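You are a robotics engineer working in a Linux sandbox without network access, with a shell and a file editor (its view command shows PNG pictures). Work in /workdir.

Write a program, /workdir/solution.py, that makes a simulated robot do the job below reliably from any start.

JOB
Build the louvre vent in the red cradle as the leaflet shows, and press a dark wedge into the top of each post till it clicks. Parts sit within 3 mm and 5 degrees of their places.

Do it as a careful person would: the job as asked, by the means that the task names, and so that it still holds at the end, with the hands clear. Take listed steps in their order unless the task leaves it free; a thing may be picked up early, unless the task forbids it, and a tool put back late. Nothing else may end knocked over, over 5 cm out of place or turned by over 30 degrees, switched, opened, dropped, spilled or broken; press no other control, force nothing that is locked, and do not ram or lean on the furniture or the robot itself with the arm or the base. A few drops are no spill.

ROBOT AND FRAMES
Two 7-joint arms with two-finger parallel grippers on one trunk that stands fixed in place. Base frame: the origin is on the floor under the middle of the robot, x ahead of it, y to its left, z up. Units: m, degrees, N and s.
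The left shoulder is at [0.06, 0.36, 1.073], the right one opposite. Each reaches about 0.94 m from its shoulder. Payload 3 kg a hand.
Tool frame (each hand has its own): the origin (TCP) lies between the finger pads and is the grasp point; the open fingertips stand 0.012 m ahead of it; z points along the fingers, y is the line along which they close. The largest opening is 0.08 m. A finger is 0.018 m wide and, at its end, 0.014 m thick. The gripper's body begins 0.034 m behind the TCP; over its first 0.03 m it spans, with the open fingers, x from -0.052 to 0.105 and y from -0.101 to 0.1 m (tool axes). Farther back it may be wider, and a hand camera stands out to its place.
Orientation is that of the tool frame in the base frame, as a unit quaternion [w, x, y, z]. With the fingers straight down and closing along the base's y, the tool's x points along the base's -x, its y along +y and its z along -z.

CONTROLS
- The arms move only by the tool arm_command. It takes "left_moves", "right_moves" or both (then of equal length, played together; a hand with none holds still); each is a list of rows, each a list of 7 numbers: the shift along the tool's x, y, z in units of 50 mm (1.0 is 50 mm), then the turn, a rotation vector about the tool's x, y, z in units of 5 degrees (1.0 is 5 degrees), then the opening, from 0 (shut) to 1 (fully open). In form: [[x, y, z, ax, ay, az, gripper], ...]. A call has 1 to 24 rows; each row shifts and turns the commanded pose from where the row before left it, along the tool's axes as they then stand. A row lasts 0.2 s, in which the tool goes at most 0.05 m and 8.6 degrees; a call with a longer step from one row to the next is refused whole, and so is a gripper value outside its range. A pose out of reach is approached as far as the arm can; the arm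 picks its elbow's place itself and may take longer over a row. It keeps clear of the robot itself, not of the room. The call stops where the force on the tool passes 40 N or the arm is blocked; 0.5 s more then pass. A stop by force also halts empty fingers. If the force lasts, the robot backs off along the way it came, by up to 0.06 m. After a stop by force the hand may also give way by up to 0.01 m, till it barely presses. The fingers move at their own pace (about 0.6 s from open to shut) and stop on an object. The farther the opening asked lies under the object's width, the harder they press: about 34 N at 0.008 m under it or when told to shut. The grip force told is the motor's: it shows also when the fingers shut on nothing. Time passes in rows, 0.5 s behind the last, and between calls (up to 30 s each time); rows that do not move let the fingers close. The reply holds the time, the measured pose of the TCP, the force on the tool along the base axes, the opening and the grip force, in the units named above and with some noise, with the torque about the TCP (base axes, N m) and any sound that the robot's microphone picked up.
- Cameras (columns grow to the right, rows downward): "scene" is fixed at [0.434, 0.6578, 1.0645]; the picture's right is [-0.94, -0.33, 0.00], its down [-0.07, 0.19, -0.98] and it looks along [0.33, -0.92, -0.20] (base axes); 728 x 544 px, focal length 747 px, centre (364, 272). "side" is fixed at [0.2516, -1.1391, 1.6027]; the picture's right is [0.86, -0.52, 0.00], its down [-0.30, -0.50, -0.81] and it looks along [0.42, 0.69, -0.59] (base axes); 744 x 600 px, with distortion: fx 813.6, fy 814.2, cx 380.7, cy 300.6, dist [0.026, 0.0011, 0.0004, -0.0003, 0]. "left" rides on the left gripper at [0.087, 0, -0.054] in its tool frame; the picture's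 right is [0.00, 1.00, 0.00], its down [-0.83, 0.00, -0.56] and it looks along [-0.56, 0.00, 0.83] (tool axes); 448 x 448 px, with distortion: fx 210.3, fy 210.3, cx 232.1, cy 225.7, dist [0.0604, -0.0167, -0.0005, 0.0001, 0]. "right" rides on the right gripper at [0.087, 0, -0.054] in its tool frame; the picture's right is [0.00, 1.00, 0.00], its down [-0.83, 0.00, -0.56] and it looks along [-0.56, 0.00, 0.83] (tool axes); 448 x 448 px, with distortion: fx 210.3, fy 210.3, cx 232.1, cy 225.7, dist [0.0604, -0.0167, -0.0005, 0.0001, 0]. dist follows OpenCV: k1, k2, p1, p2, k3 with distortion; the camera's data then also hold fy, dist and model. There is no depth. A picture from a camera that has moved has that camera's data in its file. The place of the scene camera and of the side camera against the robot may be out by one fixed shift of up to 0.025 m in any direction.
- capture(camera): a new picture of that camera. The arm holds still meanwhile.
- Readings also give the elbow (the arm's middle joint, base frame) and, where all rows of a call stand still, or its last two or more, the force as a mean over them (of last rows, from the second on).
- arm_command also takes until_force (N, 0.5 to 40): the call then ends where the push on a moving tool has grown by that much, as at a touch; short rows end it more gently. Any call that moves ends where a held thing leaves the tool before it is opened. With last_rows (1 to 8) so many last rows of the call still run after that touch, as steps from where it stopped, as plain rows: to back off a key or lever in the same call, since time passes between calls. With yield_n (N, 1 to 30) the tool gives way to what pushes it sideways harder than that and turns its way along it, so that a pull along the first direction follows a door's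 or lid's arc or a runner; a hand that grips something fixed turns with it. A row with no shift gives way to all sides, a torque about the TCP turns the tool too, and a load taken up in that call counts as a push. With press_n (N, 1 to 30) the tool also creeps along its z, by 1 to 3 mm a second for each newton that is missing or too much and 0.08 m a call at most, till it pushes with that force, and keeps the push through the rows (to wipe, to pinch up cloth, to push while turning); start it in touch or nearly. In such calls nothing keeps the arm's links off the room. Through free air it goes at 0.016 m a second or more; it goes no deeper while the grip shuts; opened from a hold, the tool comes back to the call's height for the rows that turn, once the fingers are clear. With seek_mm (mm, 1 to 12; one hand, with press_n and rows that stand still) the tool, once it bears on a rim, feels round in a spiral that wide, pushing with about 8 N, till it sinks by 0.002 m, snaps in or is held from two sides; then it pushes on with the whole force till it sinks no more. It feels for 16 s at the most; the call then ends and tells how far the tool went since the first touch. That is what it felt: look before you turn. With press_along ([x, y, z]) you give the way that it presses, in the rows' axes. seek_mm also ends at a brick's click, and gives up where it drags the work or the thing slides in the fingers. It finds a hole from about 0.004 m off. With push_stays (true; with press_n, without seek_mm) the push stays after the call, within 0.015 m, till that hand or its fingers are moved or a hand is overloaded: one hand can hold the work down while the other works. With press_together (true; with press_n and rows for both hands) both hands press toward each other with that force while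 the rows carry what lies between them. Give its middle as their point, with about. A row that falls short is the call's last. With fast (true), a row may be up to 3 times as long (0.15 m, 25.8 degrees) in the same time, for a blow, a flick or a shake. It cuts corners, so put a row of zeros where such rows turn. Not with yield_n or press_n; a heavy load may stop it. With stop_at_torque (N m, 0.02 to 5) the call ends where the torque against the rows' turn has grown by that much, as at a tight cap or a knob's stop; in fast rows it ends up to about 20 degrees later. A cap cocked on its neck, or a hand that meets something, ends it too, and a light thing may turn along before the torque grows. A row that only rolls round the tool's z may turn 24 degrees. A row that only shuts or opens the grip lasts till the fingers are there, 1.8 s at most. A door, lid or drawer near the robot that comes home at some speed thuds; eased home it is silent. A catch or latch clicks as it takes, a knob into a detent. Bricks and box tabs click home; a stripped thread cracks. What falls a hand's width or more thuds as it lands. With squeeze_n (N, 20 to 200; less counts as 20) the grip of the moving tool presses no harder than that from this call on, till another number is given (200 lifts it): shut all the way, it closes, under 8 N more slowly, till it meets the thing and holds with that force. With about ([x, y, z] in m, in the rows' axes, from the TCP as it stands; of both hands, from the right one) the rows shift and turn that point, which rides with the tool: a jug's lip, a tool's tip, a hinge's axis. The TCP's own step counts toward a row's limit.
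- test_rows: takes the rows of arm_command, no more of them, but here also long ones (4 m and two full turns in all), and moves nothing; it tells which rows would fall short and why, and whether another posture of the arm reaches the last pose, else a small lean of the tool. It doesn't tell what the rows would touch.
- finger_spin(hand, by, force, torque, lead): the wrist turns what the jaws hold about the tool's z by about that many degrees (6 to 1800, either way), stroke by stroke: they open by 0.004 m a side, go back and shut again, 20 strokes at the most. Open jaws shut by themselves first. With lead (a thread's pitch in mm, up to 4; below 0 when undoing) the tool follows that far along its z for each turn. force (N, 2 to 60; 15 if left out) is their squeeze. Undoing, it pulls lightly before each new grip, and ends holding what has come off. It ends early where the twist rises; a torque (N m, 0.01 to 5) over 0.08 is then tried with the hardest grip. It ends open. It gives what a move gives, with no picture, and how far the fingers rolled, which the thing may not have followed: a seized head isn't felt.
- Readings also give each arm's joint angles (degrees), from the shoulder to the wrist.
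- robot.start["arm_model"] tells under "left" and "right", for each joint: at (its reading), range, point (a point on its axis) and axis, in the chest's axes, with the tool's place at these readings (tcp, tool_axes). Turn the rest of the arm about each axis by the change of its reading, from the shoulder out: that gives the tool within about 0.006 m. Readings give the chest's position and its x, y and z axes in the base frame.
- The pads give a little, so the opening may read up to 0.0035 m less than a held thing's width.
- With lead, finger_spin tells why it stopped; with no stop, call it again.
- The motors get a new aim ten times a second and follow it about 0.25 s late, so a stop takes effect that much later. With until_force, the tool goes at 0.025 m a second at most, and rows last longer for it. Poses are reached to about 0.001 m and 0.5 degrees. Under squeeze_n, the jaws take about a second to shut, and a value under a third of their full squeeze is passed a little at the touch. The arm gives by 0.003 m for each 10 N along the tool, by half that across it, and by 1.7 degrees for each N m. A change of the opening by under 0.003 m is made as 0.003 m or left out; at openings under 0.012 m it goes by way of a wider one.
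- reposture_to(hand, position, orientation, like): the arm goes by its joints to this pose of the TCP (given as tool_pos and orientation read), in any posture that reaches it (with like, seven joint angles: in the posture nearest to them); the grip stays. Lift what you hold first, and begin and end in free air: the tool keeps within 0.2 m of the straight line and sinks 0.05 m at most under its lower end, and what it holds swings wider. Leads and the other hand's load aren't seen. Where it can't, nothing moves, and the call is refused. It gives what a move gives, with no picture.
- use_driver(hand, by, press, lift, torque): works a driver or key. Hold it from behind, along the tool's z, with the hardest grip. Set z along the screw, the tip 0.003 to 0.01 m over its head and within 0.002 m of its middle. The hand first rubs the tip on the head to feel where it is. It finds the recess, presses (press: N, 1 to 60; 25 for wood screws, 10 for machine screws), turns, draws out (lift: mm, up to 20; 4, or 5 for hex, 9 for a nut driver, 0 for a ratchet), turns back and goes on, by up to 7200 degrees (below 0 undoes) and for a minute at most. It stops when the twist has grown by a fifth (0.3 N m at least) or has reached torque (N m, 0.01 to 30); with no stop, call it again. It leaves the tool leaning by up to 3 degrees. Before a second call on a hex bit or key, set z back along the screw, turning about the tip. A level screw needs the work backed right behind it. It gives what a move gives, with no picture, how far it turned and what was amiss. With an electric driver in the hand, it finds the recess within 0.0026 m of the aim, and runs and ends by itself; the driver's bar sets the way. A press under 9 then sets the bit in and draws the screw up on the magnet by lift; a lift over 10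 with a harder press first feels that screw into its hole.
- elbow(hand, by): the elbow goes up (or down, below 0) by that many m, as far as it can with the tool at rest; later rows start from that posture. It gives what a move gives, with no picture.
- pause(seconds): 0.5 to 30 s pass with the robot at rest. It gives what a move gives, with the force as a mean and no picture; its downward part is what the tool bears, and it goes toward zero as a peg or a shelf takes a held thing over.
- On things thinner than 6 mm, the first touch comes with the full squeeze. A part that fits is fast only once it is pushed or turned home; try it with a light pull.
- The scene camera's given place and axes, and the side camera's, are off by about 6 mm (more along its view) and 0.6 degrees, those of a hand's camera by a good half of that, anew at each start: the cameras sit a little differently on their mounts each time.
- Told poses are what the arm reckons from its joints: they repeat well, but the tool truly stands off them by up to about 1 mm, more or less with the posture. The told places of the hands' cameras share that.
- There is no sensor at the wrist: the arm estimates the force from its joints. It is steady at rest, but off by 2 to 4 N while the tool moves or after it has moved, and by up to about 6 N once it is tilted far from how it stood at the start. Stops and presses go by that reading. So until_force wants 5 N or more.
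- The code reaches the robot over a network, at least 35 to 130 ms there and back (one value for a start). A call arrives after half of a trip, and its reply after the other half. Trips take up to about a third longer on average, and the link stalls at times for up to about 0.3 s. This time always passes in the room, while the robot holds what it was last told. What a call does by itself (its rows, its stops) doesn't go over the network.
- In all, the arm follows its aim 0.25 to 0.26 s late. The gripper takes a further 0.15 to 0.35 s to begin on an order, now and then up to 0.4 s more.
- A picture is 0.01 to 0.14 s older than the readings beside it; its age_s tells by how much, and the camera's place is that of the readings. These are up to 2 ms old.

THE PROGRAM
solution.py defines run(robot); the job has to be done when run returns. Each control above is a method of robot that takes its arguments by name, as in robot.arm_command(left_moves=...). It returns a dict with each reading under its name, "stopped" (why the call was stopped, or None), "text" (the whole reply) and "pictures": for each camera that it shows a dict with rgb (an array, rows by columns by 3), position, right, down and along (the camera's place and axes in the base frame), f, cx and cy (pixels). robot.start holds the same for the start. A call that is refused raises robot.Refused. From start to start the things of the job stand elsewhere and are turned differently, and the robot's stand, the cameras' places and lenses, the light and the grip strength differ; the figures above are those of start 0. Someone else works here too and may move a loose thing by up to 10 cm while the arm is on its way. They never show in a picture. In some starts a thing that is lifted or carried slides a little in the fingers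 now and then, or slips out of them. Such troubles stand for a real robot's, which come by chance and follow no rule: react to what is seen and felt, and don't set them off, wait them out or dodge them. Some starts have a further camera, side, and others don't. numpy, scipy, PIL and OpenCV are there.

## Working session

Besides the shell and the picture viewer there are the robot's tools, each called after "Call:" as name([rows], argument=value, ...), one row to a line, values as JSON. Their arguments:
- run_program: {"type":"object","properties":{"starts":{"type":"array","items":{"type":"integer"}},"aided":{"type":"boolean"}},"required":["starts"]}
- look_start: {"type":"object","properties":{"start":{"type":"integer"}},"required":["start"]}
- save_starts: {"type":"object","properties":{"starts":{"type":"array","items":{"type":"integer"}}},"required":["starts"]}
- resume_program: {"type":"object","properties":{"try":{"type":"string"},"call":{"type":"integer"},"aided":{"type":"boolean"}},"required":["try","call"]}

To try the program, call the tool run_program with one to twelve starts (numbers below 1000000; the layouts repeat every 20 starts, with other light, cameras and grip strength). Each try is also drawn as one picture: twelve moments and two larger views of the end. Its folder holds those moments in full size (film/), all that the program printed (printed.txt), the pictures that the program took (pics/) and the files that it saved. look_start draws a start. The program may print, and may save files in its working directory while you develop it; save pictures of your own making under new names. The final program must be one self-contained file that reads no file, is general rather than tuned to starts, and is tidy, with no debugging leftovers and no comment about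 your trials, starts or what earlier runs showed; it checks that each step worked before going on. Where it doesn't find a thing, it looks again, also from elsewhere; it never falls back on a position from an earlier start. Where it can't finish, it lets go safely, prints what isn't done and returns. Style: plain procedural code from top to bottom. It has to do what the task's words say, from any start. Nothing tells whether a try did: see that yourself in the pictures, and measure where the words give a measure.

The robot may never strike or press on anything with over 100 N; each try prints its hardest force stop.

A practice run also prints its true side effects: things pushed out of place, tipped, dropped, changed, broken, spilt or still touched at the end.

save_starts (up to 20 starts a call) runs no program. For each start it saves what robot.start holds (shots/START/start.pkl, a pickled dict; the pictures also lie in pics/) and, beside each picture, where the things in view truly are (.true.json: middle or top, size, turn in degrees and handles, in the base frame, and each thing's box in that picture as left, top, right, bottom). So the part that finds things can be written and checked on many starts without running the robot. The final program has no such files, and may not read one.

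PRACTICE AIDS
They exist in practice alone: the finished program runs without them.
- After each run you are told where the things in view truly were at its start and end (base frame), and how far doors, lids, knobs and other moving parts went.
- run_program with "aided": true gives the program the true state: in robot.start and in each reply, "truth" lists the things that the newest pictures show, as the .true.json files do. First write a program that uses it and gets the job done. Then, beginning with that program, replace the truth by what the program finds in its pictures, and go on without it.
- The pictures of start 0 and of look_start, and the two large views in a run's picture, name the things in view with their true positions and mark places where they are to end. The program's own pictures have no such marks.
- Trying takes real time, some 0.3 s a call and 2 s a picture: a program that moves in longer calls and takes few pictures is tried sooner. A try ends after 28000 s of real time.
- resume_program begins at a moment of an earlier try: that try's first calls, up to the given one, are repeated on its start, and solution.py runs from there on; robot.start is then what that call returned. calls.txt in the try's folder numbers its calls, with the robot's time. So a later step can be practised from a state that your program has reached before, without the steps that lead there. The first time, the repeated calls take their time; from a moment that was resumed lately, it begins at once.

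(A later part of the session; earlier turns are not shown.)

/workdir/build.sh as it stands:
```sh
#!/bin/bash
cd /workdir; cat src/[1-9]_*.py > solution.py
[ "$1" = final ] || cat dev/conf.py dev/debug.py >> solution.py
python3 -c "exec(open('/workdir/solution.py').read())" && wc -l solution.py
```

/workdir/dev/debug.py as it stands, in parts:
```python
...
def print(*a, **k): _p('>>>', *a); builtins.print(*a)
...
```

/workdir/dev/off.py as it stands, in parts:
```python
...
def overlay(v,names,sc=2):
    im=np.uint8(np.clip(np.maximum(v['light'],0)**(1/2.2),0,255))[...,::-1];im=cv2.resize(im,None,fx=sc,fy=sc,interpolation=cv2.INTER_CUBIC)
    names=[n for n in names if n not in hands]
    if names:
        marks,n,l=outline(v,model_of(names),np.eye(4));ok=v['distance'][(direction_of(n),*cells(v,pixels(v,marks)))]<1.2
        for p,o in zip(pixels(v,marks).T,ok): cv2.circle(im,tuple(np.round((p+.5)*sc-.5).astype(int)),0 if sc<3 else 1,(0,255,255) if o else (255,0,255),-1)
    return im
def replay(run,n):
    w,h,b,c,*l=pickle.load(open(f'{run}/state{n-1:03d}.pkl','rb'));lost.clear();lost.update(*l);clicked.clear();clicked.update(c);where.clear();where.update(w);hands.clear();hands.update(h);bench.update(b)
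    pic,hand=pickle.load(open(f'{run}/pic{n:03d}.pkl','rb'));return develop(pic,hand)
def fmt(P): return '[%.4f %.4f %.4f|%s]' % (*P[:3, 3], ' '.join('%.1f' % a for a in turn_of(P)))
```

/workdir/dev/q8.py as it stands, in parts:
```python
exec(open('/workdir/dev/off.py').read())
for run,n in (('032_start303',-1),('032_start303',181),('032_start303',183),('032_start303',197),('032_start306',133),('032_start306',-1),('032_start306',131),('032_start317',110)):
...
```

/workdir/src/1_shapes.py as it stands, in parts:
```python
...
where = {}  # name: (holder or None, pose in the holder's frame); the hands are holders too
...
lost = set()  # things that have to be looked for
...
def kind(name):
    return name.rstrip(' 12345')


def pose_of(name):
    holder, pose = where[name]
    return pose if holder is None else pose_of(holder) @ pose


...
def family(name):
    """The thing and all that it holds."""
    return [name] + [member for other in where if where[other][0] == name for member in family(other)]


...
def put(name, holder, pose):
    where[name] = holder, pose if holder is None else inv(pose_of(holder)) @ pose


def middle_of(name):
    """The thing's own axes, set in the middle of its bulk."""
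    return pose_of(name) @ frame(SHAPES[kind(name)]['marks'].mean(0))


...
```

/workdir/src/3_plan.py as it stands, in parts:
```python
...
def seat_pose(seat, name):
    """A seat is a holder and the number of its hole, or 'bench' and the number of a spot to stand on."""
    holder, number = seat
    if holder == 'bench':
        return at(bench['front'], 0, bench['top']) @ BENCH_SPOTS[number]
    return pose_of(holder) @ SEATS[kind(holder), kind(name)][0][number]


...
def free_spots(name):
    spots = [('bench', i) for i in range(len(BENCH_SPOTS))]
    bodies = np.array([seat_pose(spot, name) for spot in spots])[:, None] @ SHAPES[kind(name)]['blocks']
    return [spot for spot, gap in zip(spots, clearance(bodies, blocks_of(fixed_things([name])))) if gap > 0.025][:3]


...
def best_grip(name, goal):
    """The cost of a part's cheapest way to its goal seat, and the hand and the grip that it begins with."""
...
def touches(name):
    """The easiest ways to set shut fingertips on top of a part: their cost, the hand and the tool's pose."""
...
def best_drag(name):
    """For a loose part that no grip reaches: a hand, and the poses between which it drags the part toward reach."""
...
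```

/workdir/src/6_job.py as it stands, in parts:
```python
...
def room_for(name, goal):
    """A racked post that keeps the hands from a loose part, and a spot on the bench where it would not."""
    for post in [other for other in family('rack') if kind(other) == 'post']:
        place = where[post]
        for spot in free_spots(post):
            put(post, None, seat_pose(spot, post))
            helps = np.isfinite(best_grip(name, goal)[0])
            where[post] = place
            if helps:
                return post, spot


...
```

```bash
cd /workdir && cat > dev/q10.py <<'EOF'
exec(open('/workdir/dev/off.py').read())
run='runs/035_start323'
v=replay(run,268); lost.clear()
cv2.imwrite('/tmp/a.jpg',overlay(v,list(where)))
for n in where:
    if n not in hands: print(n,where[n][0],fmt(pose_of(n)))
name=[n for n in where if kind(n)=='slat' and where[n][0] is None][0]
print(name,np.round(middle_of(name)[:3,3],3),np.round(pose_of(name)[:3,:3],2))
T=touches(name); print(len(T),[ (round(t[0],1),t[1]) for t in T])
print(best_drag(name))
for post in [o for o in family('rack') if kind(o)=='post']:
    place=where[post]
    for spot in free_spots(post):
        put(post,None,seat_pose(spot,post))
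        T=touches(name); p=best_drag(name)
        print(post,spot,len(T),np.round(min([a[0] for a in T],default=99),1),p and (p[0],fmt(p[1]),np.round((p[2]-p[1])[:3,3],3)))
        where[post]=place
EOF
python3 dev/q10.py; cat src/1_shapes.py
```

```text
leaflet None [1.0011 -0.1460 0.7423|-0.1 -0.1 -86.3]
cradle None [0.7894 -0.1633 0.7388|-0.1 -0.0 151.9]
rack None [0.7700 0.1256 0.7393|0.0 0.0 -90.0]
slat 1 bottom rail [0.8498 -0.1955 0.7694|0.0 0.0 -163.2]
slat 2 None [0.8205 -0.0474 0.7420|61.3 -80.5 -80.5]
slat 3 bottom rail [0.7897 -0.1636 0.7695|0.0 1.0 -163.0]
slat 4 bottom rail [0.7597 -0.1477 0.7685|1.0 0.0 16.9]
slat 5 bottom rail [0.8198 -0.1795 0.7688|-0.1 0.6 -162.9]
wedge 1 rack [0.7300 0.1506 0.7565|-0.1 -0.1 -90.0]
wedge 2 rack [0.7301 0.1006 0.7564|0.1 0.1 -89.9]
top rail None [0.8019 -0.5824 0.7484|-0.0 -0.1 -8.1]
bottom rail cradle [0.7897 -0.1635 0.7591|-0.1 0.1 152.0]
post 1 None [0.8250 0.2704 0.7494|-58.9 61.1 72.6]
post 2 rack [0.7301 0.0355 0.7515|0.2 0.0 -89.8]
slat 2 [ 0.77 -0.03  0.74] [[-0.27  0.   -0.96]
 [-0.96 -0.    0.27]
 [-0.    1.    0.  ]]
0 []
None
post 2 ('bench', 1) 21 1.5 None
post 2 ('bench', 3) 22 1.4 ('right', '[0.7675 -0.0328 0.7571|90.0 -155.9 -0.0]', array([-0.11,  0.04,  0.01]))
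post 2 ('bench', 22) 20 1.8 ('right', '[0.7463 -0.0269 0.7571|0.0 180.0 0.0]', array([-0.11,  0.02,  0.  ]))
"""Build the louvre vent in the red cradle and wedge its posts.

Things are found by fitting their edges to pictures from the hand cameras. Each part is
carried from seat to seat, by way of a free seat or the other hand where one grip won't do.
Poses are 4 x 4 matrices, lengths are in metres and angles in degrees.
"""
import itertools
from operator import itemgetter

import cv2
import numpy as np
from numpy.linalg import inv, norm
from scipy.spatial.transform import Rotation


class Trouble(Exception):
    """A step did not work."""


# ---------------------------------------------------------------- geometry

ZENITH = np.array([0.8, 0, 50])


def frame(shift=(0, 0, 0), turn=(0, 0, 0)):
    """Pose (or poses) from a shift and a rotation vector."""
    shift, turn = np.broadcast_arrays(np.asarray(shift, float), np.asarray(turn, float))
    pose = np.zeros(shift.shape[:-1] + (4, 4))
    pose[..., :3, :3] = Rotation.from_rotvec(np.radians(turn)).as_matrix()
    pose[..., :3, 3] = shift
    pose[..., 3, 3] = 1
    return pose


def at(x=0, y=0, z=0, yaw=0):
    return frame((x, y, z), (0, 0, yaw))


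def turn_of(pose):
    return np.degrees(Rotation.from_matrix(pose[..., :3, :3]).as_rotvec())


def moved(pose, points):
    return points @ pose[:3, :3].T + pose[:3, 3]


def unit(vectors):
    return vectors / (norm(vectors, axis=-1, keepdims=True) + 1e-12)


def dot(a, b):
    return (a * b).sum(-1, keepdims=True)


def aimed(point, direction):
    """A pose at the point with its z along the direction."""
    pose = frame(point)
    pose[:3, :3] = Rotation.align_vectors([direction], [(0, 0, 1)])[0].as_matrix()
    return pose


def block(length, width, bottom, top, x=0, y=0):
    """A block is the matrix that maps the cube from -1 to 1 onto it."""
    return at(x, y, (bottom + top) / 2) @ np.diag([length / 2, width / 2, (top - bottom) / 2, 1])


def heights(blocks):
    """Lowest and highest z of each block."""
    half = abs(blocks[..., 2, :3]).sum(-1)
    return blocks[..., 2, 3] - half, blocks[..., 2, 3] + half


def clearance(bodies, around):
    """Least gap between each body (a set of blocks) and the obstacles; below 0 they overlap."""
    least = np.full(len(bodies), 0.05)
    own, other = bodies[:, :, None], around[None, None]
    spans = abs(own[..., :3, :3]).sum(-1) + abs(other[..., :3, :3]).sum(-1)
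    body, i, j = np.nonzero((abs(own[..., :3, 3] - other[..., :3, 3]) < spans + 0.05).all(-1))
    a, b = bodies[body, i], around[j]
    sides = np.concatenate([a[:, :3, :3], b[:, :3, :3]], 2)
    edges = unit(sides.transpose(0, 2, 1))
    crossed = np.cross(edges[:, :3, None], edges[:, None, 3:]).reshape(-1, 9, 3)
    axes = unit(np.concatenate([edges, crossed + 1e-6], 1))
    apart = abs(axes @ (a - b)[:, :3, 3:])[..., 0] - abs(axes @ sides).sum(-1)
    np.minimum.at(least, body, apart.max(1))
    return least


def hidden(eye, points, blocks):
    """Which points lie behind a block, seen from the eye."""
    size = norm(blocks[:, :3, :3], axis=1)
    axes = blocks[:, :3, :3] / size[:, None]
    start = (eye - blocks[:, None, :3, 3]) @ axes
    ray = (points - eye) @ axes + 1e-12
    a, b = (-size[:, None] + 0.0003 - start) / ray, (size[:, None] - 0.0003 - start) / ray
    enter, leave = np.minimum(a, b).max(2), np.maximum(a, b).min(2)
    return ((enter < leave) & (enter < 1) & (leave > 0)).any(0)


def borne(places, levels, blocks):
    """At which places (x, y) a block reaches higher than the level."""
    return hidden(ZENITH, np.c_[places, np.broadcast_to(levels, len(places))], blocks)


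# ---------------------------------------------------------------- the things of the job
# Each shape has its origin in the middle of its foot, with x along a rail.

CORNERS = np.array([[1, 1], [-1, 1], [-1, -1], [1, -1]]) / 2


def ring(length, width, z, pose=np.eye(4)):
    corners = moved(pose, np.c_[CORNERS * (length, width), [z] * 4])
    return [(corners[i], corners[i - 1]) for i in range(4)]


def uprights(length, width, bottom, top):
    return [((x, y, bottom), (x, y, top)) for x, y in CORNERS * (length, width)]


def cage(length, width, bottom, top):
    return ring(length, width, bottom) + ring(length, width, top) + uprights(length, width, bottom, top)


def marks_of(edges):
    """Closely spaced marks on the edges, and the run of edge that each stands for."""
    marks, runs = [], []
    for a, b in np.array(edges, float):
        count = max(1, round(norm(b - a) / 0.002))
        marks += [a + (b - a) * (i + 0.5) / count for i in range(count)]
        runs += [(b - a) / count] * count
    return np.array(marks), np.array(runs)


def shape(edges, blocks, colours):
    """Marks on the edges, blocks for the bulk, and coloured spots on the blocks' faces."""
    marks, runs = marks_of(edges)
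    spots, tints = [], []
    for body, colour in zip(blocks, colours):
        counts = np.clip(norm(body[:3, :3], axis=0) // 0.0025, 1, 6)
        for axis, side in itertools.product(range(3), (-1, 1)):
            grid = [[side] if k == axis else (np.arange(n) * 2 + 1) / n - 1 for k, n in enumerate(counts)]
            face = moved(body, np.array(list(itertools.product(*grid))))
            spots += list(face)
            tints += [list(COLOURS).index(colour)] * len(face)
    return {'marks': marks, 'runs': runs, 'blocks': np.array(blocks),
            'spots': np.array(spots), 'tints': np.array(tints)}


# Log red/green, log blue/green and log brightness, each less that of the bench's green; then their spreads.
COLOURS = {
    'red': ((1.00, 0.10, -0.20), (0.16, 0.07, 0.40)),
    'white': ((0.24, 0.12, 0.25), (0.06, 0.05, 0.40)),
    'grey': ((0.20, 0.16, -0.30), (0.05, 0.04, 0.40)),
    'walnut': ((0.51, -0.03, -0.80), (0.08, 0.06, 0.33)),
    'brown': ((0.52, -0.05, -0.70), (0.08, 0.08, 0.62)),
    'beech': ((0.50, -0.05, -0.10), (0.06, 0.05, 0.38)),
    'pale': ((0.38, -0.08, -0.10), (0.05, 0.05, 0.40)),
}

PITCH = 0.034
SLOTS = [at(PITCH * i, yaw=45) for i in range(-2, 3)]
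MORTISES = [at(-0.113), at(0.113)]
RACK_SLOTS = [at(0.044 * i, 0.04, yaw=45) for i in range(-2, 3)]
RACK_MORTISES = [at(-0.09, -0.04), at(0.09, -0.04)]
RACK_NOTCHES = [at(-0.025, -0.04), at(0.025, -0.04)]
LEAN = frame(turn=(-27, 0, 0))


def holes(length, width, z, poses):
    return [edge for pose in poses for edge in ring(length, width, z, pose)]


SHAPES = {
    'cradle': shape(
        cage(0.31, 0.12, 0, 0.02) + ring(0.308, 0.084, 0.03) + ring(0.308, 0.084, 0.02)[1::2]
        + ring(0.272, 0.045, 0.02),
        [block(0.31, 0.12, 0, 0.02)] + [block(0.308, 0.0185, 0.02, 0.0295, y=y) for y in (-0.0327, 0.0327)]
        + [block(0.017, 0.047, 0.02, 0.0295, x=x) for x in (-0.1455, 0.1455)],
        ['white'] + ['red'] * 4),
    'rack': shape(
        ring(0.236, 0.136, 0.029) + uprights(0.236, 0.136, 0.009, 0.029) + ring(0.24, 0.14, 0)
        + holes(0.0412, 0.007, 0.0285, RACK_SLOTS) + holes(0.0148, 0.0227, 0.0285, RACK_MORTISES)
        + holes(0.0052, 0.021, 0.0285, RACK_NOTCHES),
        [block(0.236, 0.136, 0, 0.0285)], ['grey']),
    'bottom rail': shape(
        cage(0.27, 0.044, 0, 0.026) + holes(0.04, 0.0061, 0.0247, SLOTS) + holes(0.0144, 0.0218, 0.0247, MORTISES),
        [block(0.27, 0.044, 0, 0.0247)], ['walnut']),
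    'top rail': shape(
        cage(0.27, 0.044, 0, 0.02) + holes(0.0406, 0.0066, 0.02, SLOTS) + holes(0.0144, 0.0224, 0.02, MORTISES)
        + holes(0.0406, 0.0066, 0, SLOTS) + holes(0.0144, 0.0224, 0, MORTISES),
        [block(0.27, 0.044, 0, 0.02)], ['beech']),
    'slat': shape(cage(0.04, 0.006, 0.0004, 0.1096), [block(0.04, 0.006, 0, 0.11)], ['pale']),
    'post': shape(
        cage(0.026, 0.044, 0.017, 0.097) + ring(0.0132, 0.0212, 0.0004) + uprights(0.014, 0.022, 0, 0.017)
        + ring(0.0132, 0.0212, 0.1206)[::2] + uprights(0.014, 0.022, 0.097, 0.121)
        + uprights(0.0044, 0.022, 0.107, 0.121),
        [block(0.026, 0.044, 0.017, 0.097), block(0.014, 0.022, 0, 0.12)], ['beech', 'beech']),
    'wedge': shape(
        ring(0.0066, 0.02, 0.032) + ring(0.0024, 0.02, 0)
        + [((x * 0.0024, y * 0.02, 0), (x * 0.0066, y * 0.02, 0.032)) for x, y in CORNERS],
        [block(0.0026, 0.02, 0, 0.016), block(0.0046, 0.02, 0.016, 0.032)], ['brown', 'brown']),
    'leaflet': shape(
        np.delete(ring(0.42, 0.18, 0, LEAN @ at(z=0.09) @ frame(turn=(90, 0, 0))), 1, 0),
        [LEAN @ block(0.42, 0.002, 0, 0.18, y=0.001), LEAN @ block(0.42, 0.002, 0.18, 0.297, y=0.001)], ['white']),
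}

# For a holder and a kind of part: the seats, and how deep the part goes in.
SEATS = {
    ('cradle', 'bottom rail'): ([at(z=0.02)], 0.010),
    ('bottom rail', 'slat'): ([at(z=0.010) @ hole for hole in SLOTS], 0.016),
    ('bottom rail', 'post'): ([at(z=0.009) @ hole for hole in MORTISES], 0.017),
    ('bottom rail', 'top rail'): ([at(z=0.106)], 0.024),
    ('top rail', 'wedge'): ([at(z=0.010) @ hole for hole in MORTISES], 0.014),
    ('rack', 'slat'): ([at(z=0.009) @ hole for hole in RACK_SLOTS], 0.020),
    ('rack', 'post'): ([at(z=0.012) @ hole for hole in RACK_MORTISES], 0.017),
    ('rack', 'wedge'): ([at(z=0.017) @ hole for hole in RACK_NOTCHES], 0.012),
}

# The ways in which a small part can lie loose or lean, and those in which a rail can come to lie.
RESTS = {'post': [(0, 90, 0), (90, 0, 0), (0, 0, 0), (0, 55, 0), (55, 0, 0), (0, 20, 0), (20, 0, 0)],
         'slat': [(90, 0, 0), (0, 90, 0), (65, 0, 0), (40, 0, 0), (15, 0, 0), (0, 55, 0), (0, 20, 0),
                  (87.75, -23.5, 23.5), (80.9, -46.7, 46.7)],
         'wedge': [(0, 86.3, 0), (0, 0, 0), (0, 180, 0), (90, 0, 0), (0, 45, 0)]}
RAIL_RESTS = [(roll, 0, 0) for roll in (0, 45, 90, 135, 180)]
END_OVER_END = {part: frame((0, 0, height), (0, 180, 0)) for part, height in (
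    ('slat', 0.11), ('post', 0.114), ('wedge', 0.032), ('bottom rail', 0.026), ('top rail', 0.02))}
LEVELS = (0, 0, 0.02, 0.0295, 0.0295, 0.046, 0.146)  # heights over the bench on which a loose part can come to rest
FIXTURES = ('cradle', 'rack', 'leaflet')  # these stand level on the bench

# Both fingers in the tool frame, for each opening in millimetres, and the rest of the hand.
FINGER = np.array([block(0.018, 0.014, -0.0065, 0.012, y=0.007), block(0.022, 0.022, -0.036, -0.023, y=0.015),
                   frame((0, 0.0175, -0.0145), (32, 0, 0)) @ block(0.02, 0.008, -0.012, 0.012)])
FINGERS = [np.concatenate([at(yaw=yaw) @ at(y=opening / 2000) @ FINGER for yaw in (0, 180)]) for opening in range(84)]
HAND_BLOCKS = np.array([
    block(0.05, 0.206, -0.06, -0.035), block(0.064, 0.206, -0.13, -0.06),
    block(0.028, 0.06, -0.10, -0.06, x=-0.042), block(0.12, 0.12, -0.27, -0.12),
    block(0.05, 0.02, -0.11, -0.06, x=0.055), block(0.048, 0.04, -0.088, -0.042, x=0.094)])
WRIST = block(0.17, 0.17, -0.27, -0.108)  # with all that stands out from it

# The outlines of the black pads as a hand's camera sees them, with the fingers fully open.
PAD_EDGES = np.array([
    ((9.4, 41.0, 9.2), (9.4, 48.3, 9.2)), ((9.4, 48.8, -4.0), (9.4, 48.8, 8.2)), ((9.4, 53.6, -4.0), (9.4, 53.6, 8.2)),
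    ((8.4, 48.8, -5.0), (-8.6, 48.5, -5.0)), ((-9.6, 41.5, -5.0), (-9.6, 48.3, -5.0))]) / 1000


# ---------------------------------------------------------------- where things are

where = {}  # name: (holder or None, pose in the holder's frame); the hands are holders too
hands = {}  # name: its last readings and its camera's calibration
bench = {'top': 0.74, 'doubt': 0.003, 'front': 0.5}
origins = []  # the places on the bench where the rails lay at first
lost = set()  # things that have to be looked for
end_for_end = {}  # parts that may have tumbled: the evidence so far that their top is where it is thought to be
setbacks = []  # (hand, tool pose) where a grip or an insertion failed
misfits = []  # the part of each insertion that failed
sounds = []  # all that the microphone has heard
clicked = set()  # wedges that were pressed home


def kind(name):
    return name.rstrip(' 12345')


def pose_of(name):
    holder, pose = where[name]
    return pose if holder is None else pose_of(holder) @ pose


def root_of(name):
    holder = where[name][0]
    return name if holder is None else root_of(holder)


def family(name):
    """The thing and all that it holds."""
    return [name] + [member for other in where if where[other][0] == name for member in family(other)]


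def known(but=()):
    return [name for name in where if name not in but and root_of(name) not in lost]


def put(name, holder, pose):
    where[name] = holder, pose if holder is None else inv(pose_of(holder)) @ pose


def middle_of(name):
    """The thing's own axes, set in the middle of its bulk."""
    return pose_of(name) @ frame(SHAPES[kind(name)]['marks'].mean(0))


def blocks_of(names):
    blocks = [pose_of(name) @ SHAPES[kind(name)]['blocks'] for name in names if name not in hands]
    return np.concatenate(blocks + [np.zeros((0, 4, 4))])


def fixed_things(but=()):
    return [name for name in known(but) if root_of(name) not in hands]


def obstacles(but=()):
    return np.concatenate([blocks_of(fixed_things(but)), [block(1, 2.4, 0, bench['top'], bench['front'] + 0.5)]])


def hand_blocks(hand):
    return pose_of(hand) @ np.concatenate([FINGERS[max(0, round(hands[hand]['opening'] * 1000))], HAND_BLOCKS])
```

View /tmp/a.jpg

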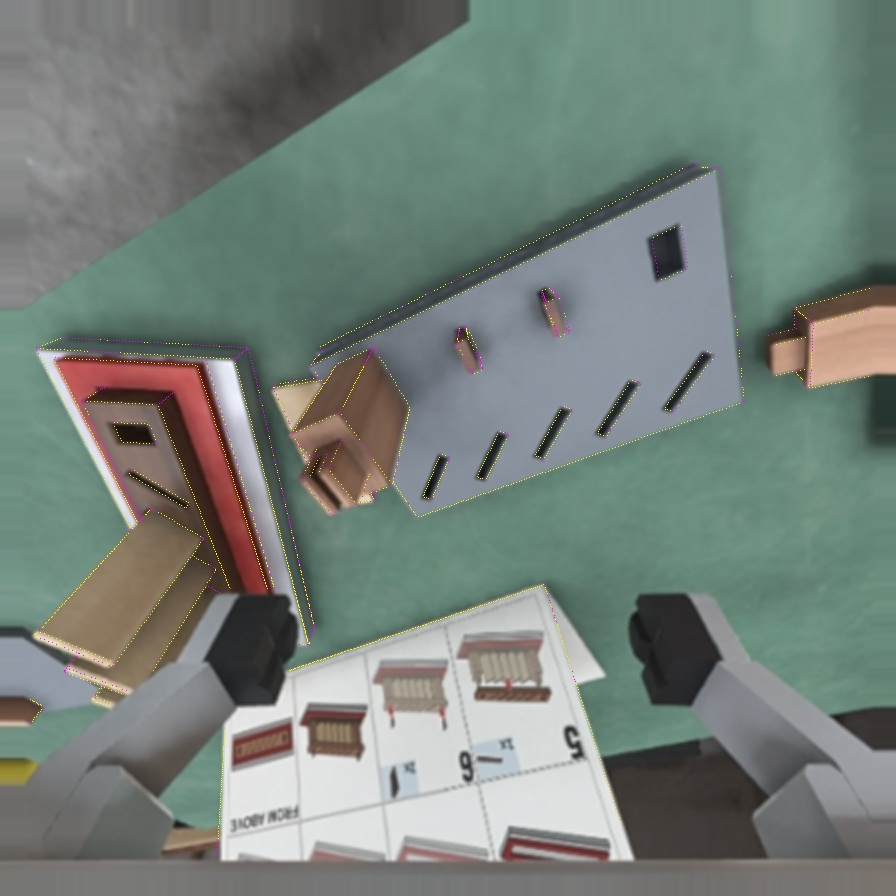

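```bash
cd /workdir && python3 - <<'EOF'
p='src/6_job.py'; s=open(p).read()
s=s.replace("""            helps = np.isfinite(best_grip(name, goal)[0])
""","""            helps = np.isfinite(best_grip(name, goal)[0]) or where[name][0] is None and best_drag(name)
""")
open(p,'w').write(s)
EOF
cat dev/debug.py; ls runs/035_start323 | grep -c state; grep -n "no arm\|TESTDROP\|slipped" runs/035_start323/log.txt | head; sed -n '195,215p' runs/035_start323/calls.txt | cut -c1-150
```

```text
# ================= development only
import os, pickle, time, copy, traceback
_log = open('log.txt', 'w') if os.path.basename(os.getcwd()) != 'workdir' else None
import builtins
def _p(*a): builtins.print(*a, file=_log, flush=True)
def print(*a, **k): _p('>>>', *a); builtins.print(*a)
_S = {'n': 0, 't': 0, 'call': 0}
def _fmt(P): return '[%.4f %.4f %.4f|%s]' % (*P[:3, 3], ' '.join('%.1f' % a for a in turn_of(P)))
def _wrap(name, after=None, before=None):
    f = globals()[name]
    def g(*a, **k):
        if before: before(*a, **k)
        r = f(*a, **k)
        if after: after(r, *a, **k)
        return r
    globals()[name] = g
def _overlay(v, sc=2):
    im = np.uint8(np.clip(np.maximum(v['light'],0)**(1/2.2), 0, 255))[..., ::-1]
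    im = cv2.resize(im, None, fx=sc, fy=sc, interpolation=cv2.INTER_CUBIC)
    names = [n for n in where if n not in hands]
    if names:
        marks, n, l = outline(v, model_of(names), np.eye(4)); ok = v['distance'][(direction_of(n), *cells(v, pixels(v, marks)))] < 1.2
        for p, o in zip(pixels(v, marks).T, ok): cv2.circle(im, tuple(np.round((p + .5) * sc - .5).astype(int)), 1, (0, 255, 255) if o else (255, 0, 255), -1)
    return im
def _flush():
    if _S.get('view') is not None:
        cv2.imwrite('v%03d.jpg' % _S['vn'], _overlay(_S['view']), [cv2.IMWRITE_JPEG_QUALITY, 88]); _S['view'] = None
class _Robot:
    def __init__(self, r): self.r = r; self.start = r.start; self.Refused = r.Refused
    def drop(self, k):
        hand, left = _S['drop']; rows = k.get(hand + '_moves')
        if rows is None or not load_of(hand): return None
        if 'until_force' in k or 'press_n' in k: _S['drop'] = None; return None
        if left >= len(rows): _S['drop'] = hand, left - len(rows); return None
        _S['drop'] = None; wide = min(1, (hands[hand]['width'] + .008) / .08)
        r = self.r.arm_command(**{hand + '_moves': rows[:left] + [[0] * 6 + [wide]] * 4})
        r = self.r.arm_command(**{hand + '_moves': [[0] * 7]}); _p('>>> TESTDROP', load_of(hand), r[hand + '_tool_pos'])
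        return r
    def __getattr__(self, n):
        def call(**k):
            if n != 'test_rows': _flush()
            _S['call'] += 1
            pickle.dump((where, hands, bench, clicked, lost), open('state%03d.pkl' % (_S['call'] - 1), 'wb')) if n == 'capture' else None
            r = self.drop(k) if n == 'arm_command' and _S.get('drop') else None
            if r is None: r = getattr(self.r, n)(**k)
            _S['t'] = r.get('t', _S['t']); _S['reply'] = r
            if r.get('heard'): _p('      HEARD', r['heard'])
            if n == 'capture':
                _S['pic'] = {a: b for a, b in r['pictures'][k['camera']].items()}
                if r.get('truth') is not None: pickle.dump(r['truth'], open('truth%03d.pkl' % _S['call'], 'wb'))
            return r
        return call
def _look(v, robot, hand):
    _S['view'] = v; _S['vn'] = _S['call']; _p('   look', _S['call'], hand, 't=%.0f' % _S['t'], 'faint %.0f' % v['faint'])
    pickle.dump((_S['pic'], hand), open('pic%03d.pkl' % _S['call'], 'wb'))
_wrap('look', _look)
def _bf0(view, name, *a): _S['before'] = pose_of(name)
def _bf(r, view, name, pivot, spreads):
    if _S.get('quiet'): return
    pivot = np.broadcast_to(pivot, (len(spreads), 4, 4))[0]
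    D = inv(pivot) @ pose_of(name) @ inv(_S['before']) @ pivot; m = model_of(shown(name)); e, l, _ = edge_support(view, m, np.eye(4))
    _p('     fit %-11s %.2f (e%.2f c%.2f L%d) d %s mm %s deg' % (name, r, e, colour_support(view, m, np.eye(4)), l, np.round(D[:3, 3] * 1e3, 1), np.round(turn_of(D), 1)))
_wrap('best_fit', _bf, _bf0)
_wrap('discover', lambda r, view, name, *a: (_S.update(quiet=0), _p('     discover', name, view['hand'], '%.2f' % r[0], _fmt(r[1]))), lambda *a: _S.update(quiet=1))
_wrap('locate', lambda r, view, name, *a: _p('     locate', name, '%.2f' % r[0], r[1][0]))
_wrap('find', None, lambda robot, name, *a, **k: _p('FIND', _S['call'], name))
def _weu0(view, name): _S['z0'] = pose_of(name)[:3, 2]; _S['shares'] = []
_wrap('edge_support', lambda r, *a: _S.get('shares', []).append(round(float(r[0]), 2)))
_wrap('which_end_up', lambda r, view, name: _S['shares'] and _p('     end_up', _S['shares'], round(end_for_end[name], 2), 'FLIP' if pose_of(name)[:3, 2] @ _S['z0'] < 0 else ''), _weu0)
def _follow(r, robot, hand, poses, **k):
    if r['stopped'] or 'until_force' in k or miss(pose_of(hand), poses[-1])[0] > .002:
        _p('    follow', _S['call'], hand, 'err', np.round((pose_of(hand) - poses[-1])[:3, 3] * 1e3, 1), np.round(turn_of(pose_of(hand) @ inv(poses[-1])), 1), 'F', hands[hand]['force'], 'o', hands[hand]['opening'], 'TOUCH' if 'as was asked' in str(r['stopped']) else (r['stopped'] or '')[:150])
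_wrap('follow', _follow)
_wrap('travel', lambda r, robot, hand, goal, *a: _p('    travel', _S['call'], hand, np.round(goal[:3, 3], 3), 'q', _S['reply'][hand + '_joint angles'], 'est', np.round(posture(hand, pose_of(hand)), 3)))
_wrap('pick', None, lambda robot, name, hand, grip: _p('PICK', _S['call'], 't=%.0f' % _S['t'], name, hand, 'w%.0f lean %.0f x%.0f' % (grip[1] * 1e3, np.degrees(np.arctan2(grip[0][2, 0], -grip[0][2, 2])), grip[0][0, 3] * 1e3), 'z%.0f' % (grip[0][2, 3] * 1e3), _fmt(pose_of(name))))
_wrap('confirm', lambda r, *a: _p('     confirm %.2f' % r, _fmt(pose_of(a[1]))))
_wrap('set_down', None, lambda robot, name: _p('SETDOWN', name))
_wrap('insert', None, lambda robot, name, seat, *a: _p('INSERT', _S['call'], 't=%.0f' % _S['t'], name, seat))
_wrap('feel', lambda r, robot, hand, *a: _p('    feel', np.round((pose_of(hand) - _S['f0'])[:3, 3] * 1e3, 1), 'F', hands[hand]['force'], (r['stopped'] or '').split(': ', 1)[-1][:60]), lambda robot, hand, *a: _S.update(f0=pose_of(hand)))
_wrap('set_fingers', lambda r, robot, hand, a: _p('    fingers', hand, a, '->', hands[hand]['opening'], r[hand + '_gripper_force'], hands[hand]['force']))
_wrap('calibrate', lambda r, v: _p('     calibrate', r, _fmt(hands[v['hand']]['mount']), hands[v['hand']]['green']))
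_wrap('front_edge', lambda r, v: _p('     front %.3f' % r))
def _arm(r, robot, hand, a):
    if a == 0 and _S.get('picking') and _S['drops'] < MAXDROPS and _S['rng'].random() < DROP.get(kind(_S['picking']), 0):
        _S['drop'] = hand, int(_S['rng'].integers(*DROPROWS)); _S['drops'] += 1
_wrap('set_fingers', _arm)
_wrap('pick', None, lambda robot, name, *a: _S.update(picking=name))
_wrap('drag', None, lambda robot, name, hand, a, b: _p('SLIDE', _S['call'], name, hand, _fmt(a), _fmt(b)))
_adv = advance
def advance(robot, name, goal):
    if name in FLIP:
        FLIP.remove(name); _p('>>> TESTFLIP', name)
        where[name] = None, pose_of(name) @ END_OVER_END[name]
        for _ in range(4):
            if where[name][0] is None: _adv(robot, name, goal)
        giver = where[name][0]
        for _ in range(4):
            if where[name][0] == giver: _adv(robot, name, goal)
        if where[name][0] in hands: set_down(robot, name)
        _p('>>> TESTFLIP done')
    else: _adv(robot, name, goal)
def _resume(robot):
    w, h, b, c, l = pickle.load(open(RESUME, 'rb')); where.update(w); hands.update(h); bench.update({'front': FRONT, **b}); origins.extend(at(x, y, bench['top'], a) for x, y, a in ORIGINS); clicked.update(c); lost.update(l); note(robot.start); [lose(n) for n in list(lost)]
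if RESUME: survey = _resume
if STOP_AFTER: del STEPS[[p for h, p in STEPS].index(STOP_AFTER) + 1:]
_run = run
def run(robot):
    np.set_printoptions(suppress=True, linewidth=200); t = time.time()
    _S.update(drops=0, rng=np.random.default_rng(SEED + (0 if RESUME else int(robot.start['pictures']['left']['rgb'][::50, ::50].sum()))))
    try: _run(_Robot(robot))
    except Exception: print(traceback.format_exc())
    _flush()
    for n in where: _p('  END', n, where[n][0], _fmt(middle_of(n)) if n not in hands else '')
    _p('robot time %.0f real %.0f cpu %.0f calls %d' % (_S['t'], time.time() - t, time.process_time(), _S['call']))
77
136:>>> TESTDROP ['slat 2'] [0.8509, -0.195, 0.9894]
137:>>> the slat has slipped out of the fingers
174:>>> TESTDROP ['slat 2'] [0.6884, -0.0792, 1.033]
175:>>> the slat has slipped out of the fingers
405:>>> no arm can bring the slat to its seat
421:>>> no arm can bring the slat to its seat
440:>>> no arm can bring the slat to its seat
459:>>> no arm can bring the slat to its seat
478:>>> no arm can bring the slat to its seat
496:>>> no arm can bring the slat to its seat
195 433.2 s arm_command
196 433.3 s capture
197 438.4 s arm_command
198 442.0 s arm_command
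199 442.0 s capture
200 445.9 s arm_command
201 448.1 s arm_command
202 449.7 s arm_command
203 450.9 s arm_command
204 452.5 s arm_command
205 452.6 s capture
206 456.6 s arm_command
207 456.7 s capture
208 459.4 s arm_command
209 477.4 s arm_command
210 477.5 s capture
211 479.3 s arm_command
212 480.3 s arm_command
213 481.1 s arm_command
214 481.1 s capture
215 484.8 s elbow
```

```bash
cd /workdir && sed -n '372,420p' runs/035_start323/log.txt | cut -c1-170; ls runs/035_start323 | grep state | tail -22 | tr '\n' ' '; sed -n '186,196p' runs/035_start323/calls.txt; grep "front " runs/035_start323/log.txt
```

```text
     fit slat 4      0.91 (e0.94 c0.64 L350) d [-0.  -0.  -0.2] mm [ 0.  -0.3  0.2] deg
PICK 194 t=433 slat 4 right w40 lean 0 x0 z104 [0.7300 -0.1318 0.7686|0.0 -0.4 17.3]
    follow 195 left err [ 1.1 -1.6  1.6] [0.2 0.1 0.1] F [0.1 1.2 0.3] o 0.028 
    travel 195 left [0.47 0.45 1.08] q [21.2, -26.3, -30.5, 140.2, -14.7, 63.7, 0.1] est [  0.396  62.046 -11.818]
    travel 196 right [ 0.729 -0.132  0.911] q [20.6, 37.4, -2.1, 88.1, 1.6, 54.1, -89.4] est [  0.62   54.12  -88.548]
   look 197 right t=442 faint 25
     fit cradle      0.86 (e0.86 c0.84 L3676) d [ 2.  -0.1 -0.2] mm [ 0.1  0.2 -0.3] deg
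     discover cradle right 0.81 [0.7894 -0.1631 0.7391|-0.1 -0.2 151.8]
     fit bottom rail 0.82 (e0.92 c0.50 L866) d [0.1 0.1 0.2] mm [-0. -0.  0.] deg
     fit slat 4      0.83 (e0.86 c0.99 L316) d [-0.1 -0.   0.2] mm [ 0.2 -0.3 -0.1] deg
    follow 199 right err [ 0.8 -0.1 -0.6] [ 0.  -0.  -0.2] F [-1.3  0.8  2.1] o 0.0619 
    fingers right 0 -> 0.04 31.7 [-1.3  0.8  2.2]
INSERT 201 t=451 slat 4 ('bottom rail', 3)
    travel 202 right [ 0.759 -0.147  1.002] q [19.3, 36.7, -3.1, 75.5, 1.8, 67.8, -90.4] est [  0.656  67.723 -89.379]
   look 203 right t=452 faint 27
     fit slat 4      0.74 (e0.76 c0.85 L499) d [0.1 0.2 2.4] mm [0.1 0.1 0. ] deg
     fit cradle      0.92 (e0.93 c0.78 L3352) d [ 0.5 -0.3 -0. ] mm [-0.   0.1  0. ] deg
     discover cradle right 0.93 [0.7888 -0.1626 0.7395|-0.3 0.2 151.7]
     fit bottom rail 0.76 (e0.90 c0.46 L1111) d [-0.2  0.1  0.1] mm [0. 0. 0.] deg
   look 205 right t=457 faint 24
     fit slat 4      0.65 (e0.67 c0.81 L443) d [ 0.1 -0.   0. ] mm [ 0.  0. -0.] deg
     fit cradle      0.94 (e0.95 c0.78 L3752) d [0.5 0.3 0.1] mm [-0.1  0.2 -0.1] deg
     fit bottom rail 0.83 (e0.93 c0.50 L1008) d [-0.3  0.2  0.1] mm [0.1 0.  0. ] deg
    follow 206 right err [ 0.3 -0.  18.4] [-0.1  0.2 -0.2] F [-0.4 -0.8  1.8] o 0.04 TOUCH
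    feel [ -0.1   1.7 -13.8] F [-3.  -3.9 10.1] 
   look 208 right t=477 faint 23
     fit slat 4      0.62 (e0.64 c0.81 L338) d [ 0.2 -0.  -0.6] mm [ 0.1  0.1 -0. ] deg
    fingers right 0.062 -> 0.0619 0.0 [0.1 0.8 1.2]
    follow 210 right err [-0.4  3.6 -5.1] [ 0.5  0.2 -0. ] F [-1.3  0.4  1.2] o 0.0619 
   look 212 right t=481 faint 24
     fit cradle      0.81 (e0.81 c0.80 L3813) d [-0.  -0.3  0.5] mm [-0.2  0.1  0.1] deg
     fit bottom rail 0.79 (e0.92 c0.46 L1247) d [-0.4  0.   0.2] mm [0.1 0.1 0.1] deg
     fit slat 4      0.79 (e0.82 c0.95 L278) d [-0.  -0.1 -0.5] mm [ 1.1 -0.1 -0.1] deg
>>> no arm can bring the slat to its seat
FIND 215 slat 2
    travel 216 right [ 0.675 -0.018  0.958] q [44.3, 34.7, -19.1, 87.6, 12.2, 59.5, 22.2] est [ 0.621 58.886 29.016]
   look 217 right t=490 faint 23
     fit cradle      0.85 (e0.86 c0.65 L2111) d [-1.3  0.4  0.1] mm [-0.   0.   0.1] deg
     fit rack        0.85 (e0.86 c0.92 L1631) d [-2.3  0.8  0.5] mm [ 0.   0.1 -0.2] deg
     discover slat 2 right 0.86 [0.7148 -0.0180 0.7422|76.0 57.8 57.8]
     locate slat 2 0.86 None
    follow 218 right err [ 2.1  0.2 -0.1] [0.  0.  0.1] F [-3.4  1.6  1.6] o 0.0801 
    travel 218 right [ 0.47 -0.45  1.08] q [26.7, -27.7, -35.7, 140.1, -17.5, 64.0, 2.0] est [  0.397  61.668 -12.4  ]
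    travel 219 left [0.728 0.097 0.958] q [24.1, 36.5, -3.4, 82.2, 2.6, 61.4, -4.9] est [ 0.637 61.341 -3.525]
   look 220 left t=502 faint 17
     fit cradle      0.82 (e0.85 c0.57 L1932) d [-0.8  1.5 -0.3] mm [-0.1  0.1 -0. ] deg
     fit rack        0.88 (e0.89 c0.89 L1804) d [ 1.5 -0.1 -0.1] mm [ 0.1 -0.1  0.1] deg
     fit slat 2      0.72 (e0.79 c0.71 L103) d [ 0.1 -1.8  0. ] mm [-0.  0.  0.] deg
     confirm 0.91 [0.7141 -0.0182 0.7442|76.1 57.9 57.7]
state193.pkl state196.pkl state202.pkl state204.pkl state207.pkl state211.pkl state216.pkl state219.pkl state224.pkl state227.pkl state232.pkl state235.pkl state240.pkl state243.pkl state248.pkl state251.pkl state256.pkl state259.pkl state264.pkl state267.pkl state272.pkl state275.pkl 186 404.3 s arm_command
187 404.4 s capture
188 408.4 s arm_command
189 408.5 s capture
190 411.4 s arm_command
191 429.6 s arm_command
192 429.7 s capture
193 431.5 s arm_command
194 432.4 s arm_command
195 433.2 s arm_command
196 433.3 s capture
     front 0.605
     front 0.605
```

```bash
cd /workdir && cat > dev/conf.py <<'EOF'


DROP = {}
MAXDROPS = 2
DROPROWS = (3, 14)
SEED = 0
FRONT = 0.605
ORIGINS = []
FLIP = []
RESUME = '/workdir/runs/035_start323/state224.pkl'
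STOP_AFTER = None
EOF
./build.sh && sed -n '224,228p' runs/035_start323/calls.txt
```

```text
1756 solution.py
224 506.0 s elbow
225 509.3 s arm_command
226 512.9 s arm_command
227 513.0 s capture
228 521.2 s arm_command
```

Call:
resume_program(try="035_start323", call=226)

```text
start 323: the program ran to its end; ended at 846 s after 169 calls; force stops 2, the hardest at 40 N; side effects: none; picture: runs/036_start323/film.png
truly, at the start (base frame, m): red vent cradle middle [0.789, -0.163, 0.755], turned -28.0 degrees; dark bottom rail middle [0.813, -0.499, 0.762], turned -8.0 degrees; light top rail middle [0.802, -0.582, 0.759], turned -8.0 degrees; pale slat middle [0.81, 0.213, 0.804], turned -45.0 degrees; pale slat middle [0.81, 0.169, 0.804], turned -45.0 degrees; pale slat middle [0.81, 0.125, 0.804], turned -45.0 degrees; pale slat middle [0.81, 0.081, 0.804], turned -45.0 degrees; pale slat middle [0.81, 0.037, 0.804], turned -45.0 degrees; tenoned post middle [0.826, 0.329, 0.762], turned -92.0 degrees; tenoned post middle [0.73, 0.035, 0.812], turned -90.0 degrees; dark wedge middle [0.73, 0.15, 0.773], turned -90.0 degrees; dark wedge middle [0.73, 0.1, 0.773], turned -90.0 degrees; slat rack middle [0.77, 0.125, 0.754], turned -90.0 degrees
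truly, at the end (base frame, m): red vent cradle middle [0.789, -0.164, 0.755], turned -28.0 degrees; dark bottom rail middle [0.789, -0.163, 0.773], turned -28.0 degrees; light top rail middle [0.789, -0.164, 0.876], turned -28.0 degrees; pale slat middle [0.849, -0.195, 0.825], turned -163.0 degrees; pale slat middle [0.729, -0.131, 0.825], turned -163.0 degrees; pale slat middle [0.789, -0.163, 0.825], turned -163.0 degrees; pale slat middle [0.759, -0.147, 0.825], turned 17.0 degrees; pale slat middle [0.819, -0.179, 0.825], turned -163.0 degrees; tenoned post middle [0.689, -0.11, 0.829], turned -28.0 degrees; tenoned post middle [0.889, -0.217, 0.829], turned -28.0 degrees; dark wedge middle [0.689, -0.11, 0.892], turned -27.0 degrees; dark wedge middle [0.889, -0.217, 0.892], turned 151.0 degrees
truly, parts that move: brown spares carton left bottom flap turns from 90 (shut) to 0 (open) degrees: 0 at the start, 0 to 0 on the way, 0 at the end; brown spares carton back bottom flap turns from 90 (shut) to 0 (open) degrees: 0 at the start, 0 to 0 on the way, 0 at the end; brown spares carton front bottom flap turns from 90 (shut) to 0 (open) degrees: 0 at the start, 0 to 0 on the way, 0 at the end
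The vent is built.
```

```bash
cd /workdir && grep -n "PICK\|INSERT\|SLIDE\|>>>\|HEARD\|force\|SETDOWN" runs/036_start323/log.txt | cut -c1-200; grep -n -A6 "wedge.*top rail" runs/036_start323/log.txt | head -0; grep -n "follow" runs/036_start323/log.txt | tail -14 | cut -c1-220
```

```text
16:PICK 5 t=526 post 2 left w44 lean 0 x0 z94 [0.7304 0.0338 0.7514|0.1 -0.1 -89.7]
24:INSERT 11 t=540 post 2 ('bench', 3)
37:SLIDE 20 slat 2 right [0.7462 -0.0274 0.7591|90.0 -155.9 -0.0] [0.6381 0.0119 0.7686|90.0 -155.9 -0.0]
42:    follow 24 right err [ 63.8 -22.4   0. ] [-0.  -0.2  0. ] F [-3.4  1.9  7.7] o 0.0098 stopped in row 10 (right hand): the force on the tool passed its limit at 40 N (the readings are from after 
57:SLIDE 30 slat 2 right [0.7390 -0.0240 0.7589|90.0 -155.9 -0.0] [0.6450 0.0102 0.7680|90.0 -155.9 -0.0]
61:    follow 34 right err [20.4 -6.8 -0.2] [0.2 0.1 0.2] F [-0.4  0.9  4.4] o 0.0 stopped in row 15 (right hand): the force on the tool passed its limit at 40 N (the readings are from after the stop)
77:PICK 41 t=608 slat 2 left w40 lean -75 x0 z12 [0.6550 0.0032 0.7444|76.4 57.3 57.2]
90:PICK 53 t=626 slat 2 right w40 lean 0 x0 z104 [0.6295 -0.0014 1.0001|0.5 0.2 14.7]
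97:INSERT 60 t=638 slat 2 ('bottom rail', 4)
119:PICK 72 t=659 post 2 right w44 lean 20 x0 z94 [0.6557 0.1007 0.7393|0.1 -0.1 -0.1]
126:INSERT 78 t=671 post 2 ('bottom rail', 0)
148:PICK 88 t=688 post 1 left w44 lean -75 x-15 z54 [0.8250 0.2704 0.7494|-58.9 61.1 72.6]
164:PICK 100 t=714 post 1 right w44 lean 0 x0 z94 [0.6291 -0.0008 1.0067|-0.2 0.0 -74.9]
171:INSERT 107 t=727 post 1 ('bottom rail', 1)
192:PICK 118 t=749 top rail right w44 lean 0 x0 z18 [0.8019 -0.5824 0.7484|-0.0 -0.1 -8.1]
202:INSERT 126 t=763 top rail ('bottom rail', 0)
219:PICK 135 t=774 wedge 2 right w20 lean -20 x0 z32 [0.7283 0.1055 0.7566|0.1 0.0 -91.7]
230:INSERT 143 t=787 wedge 2 ('top rail', 1)
245:      HEARD snap
253:PICK 151 t=805 wedge 1 left w20 lean 0 x0 z32 [0.7287 0.1570 0.7574|-0.0 0.0 -92.0]
266:INSERT 160 t=822 wedge 1 ('top rail', 0)
280:      HEARD snap
288:>>> The vent is built.
172:    follow 108 left err [ 1.9  0.6 -1.5] [-0.2  0.  -0.3] F [-0.9 -0.9  0. ] o 0.0641 
184:    follow 114 right err [0.1 0.3 4.4] [-0.1  0.2 -0. ] F [-0.9 -0.6  3.8] o 0.0437 TOUCH
193:    follow 119 right err [ 1.1 -0.8 -2. ] [ 0.1  0.  -0. ] F [-1.4  0.6  3.3] o 0.0655 
200:    follow 124 right err [0.5 0.2 0.2] [-0.1  0.1  0.1] F [-2.1 -0.4  2.4] o 0.0655 
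211:    follow 131 right err [-0.2 -0.   3.9] [-0.1 -0.  -0. ] F [-2.4 -0.3  4.2] o 0.0437 TOUCH
228:    follow 141 right err [ 0.3 -0.5 -0.1] [0.1 0.3 0.2] F [-1.   0.7  2.4] o 0.0417 
231:    follow 144 right err [-1.9 -0.5 -0.4] [ 0.3 -0.3  0.2] F [-2.1  1.5  1.3] o 0.0193 
244:    follow 147 right err [ 0.4 -0.6 -1. ] [ 0.2 -0.  -0.1] F [-2.6  0.6  3.5] o 0.0193 
246:    follow 148 right err [ 0.1  1.  17.6] [-0.1 -0.4 -0.4] F [-3.3  0.3  4.3] o 0.0193 TOUCH
254:    follow 152 right err [ 2.3 -1.7 -0.5] [-0.1  0.2  0. ] F [-0.2  1.8  2.4] o 0.0423 
264:    follow 158 left err [ 0.1 -0.2 -0.1] [ 0.2  0.2 -0.3] F [0.2 0.  0.6] o 0.042 
279:    follow 164 left err [-0.  -0.1 -0.7] [-0.1  0.2  0.4] F [-1.1  0.5  2.1] o 0.0193 
281:    follow 165 left err [ 1.5 -0.6 14.9] [-0.  -0.1 -0. ] F [-2.  -0.3 -0.1] o 0.0193 TOUCH
289:    follow 169 left err [-0.8 -2.5  1.2] [0.3 0.1 0.2] F [-0.4  2.3  0.7] o 0.0423 
```

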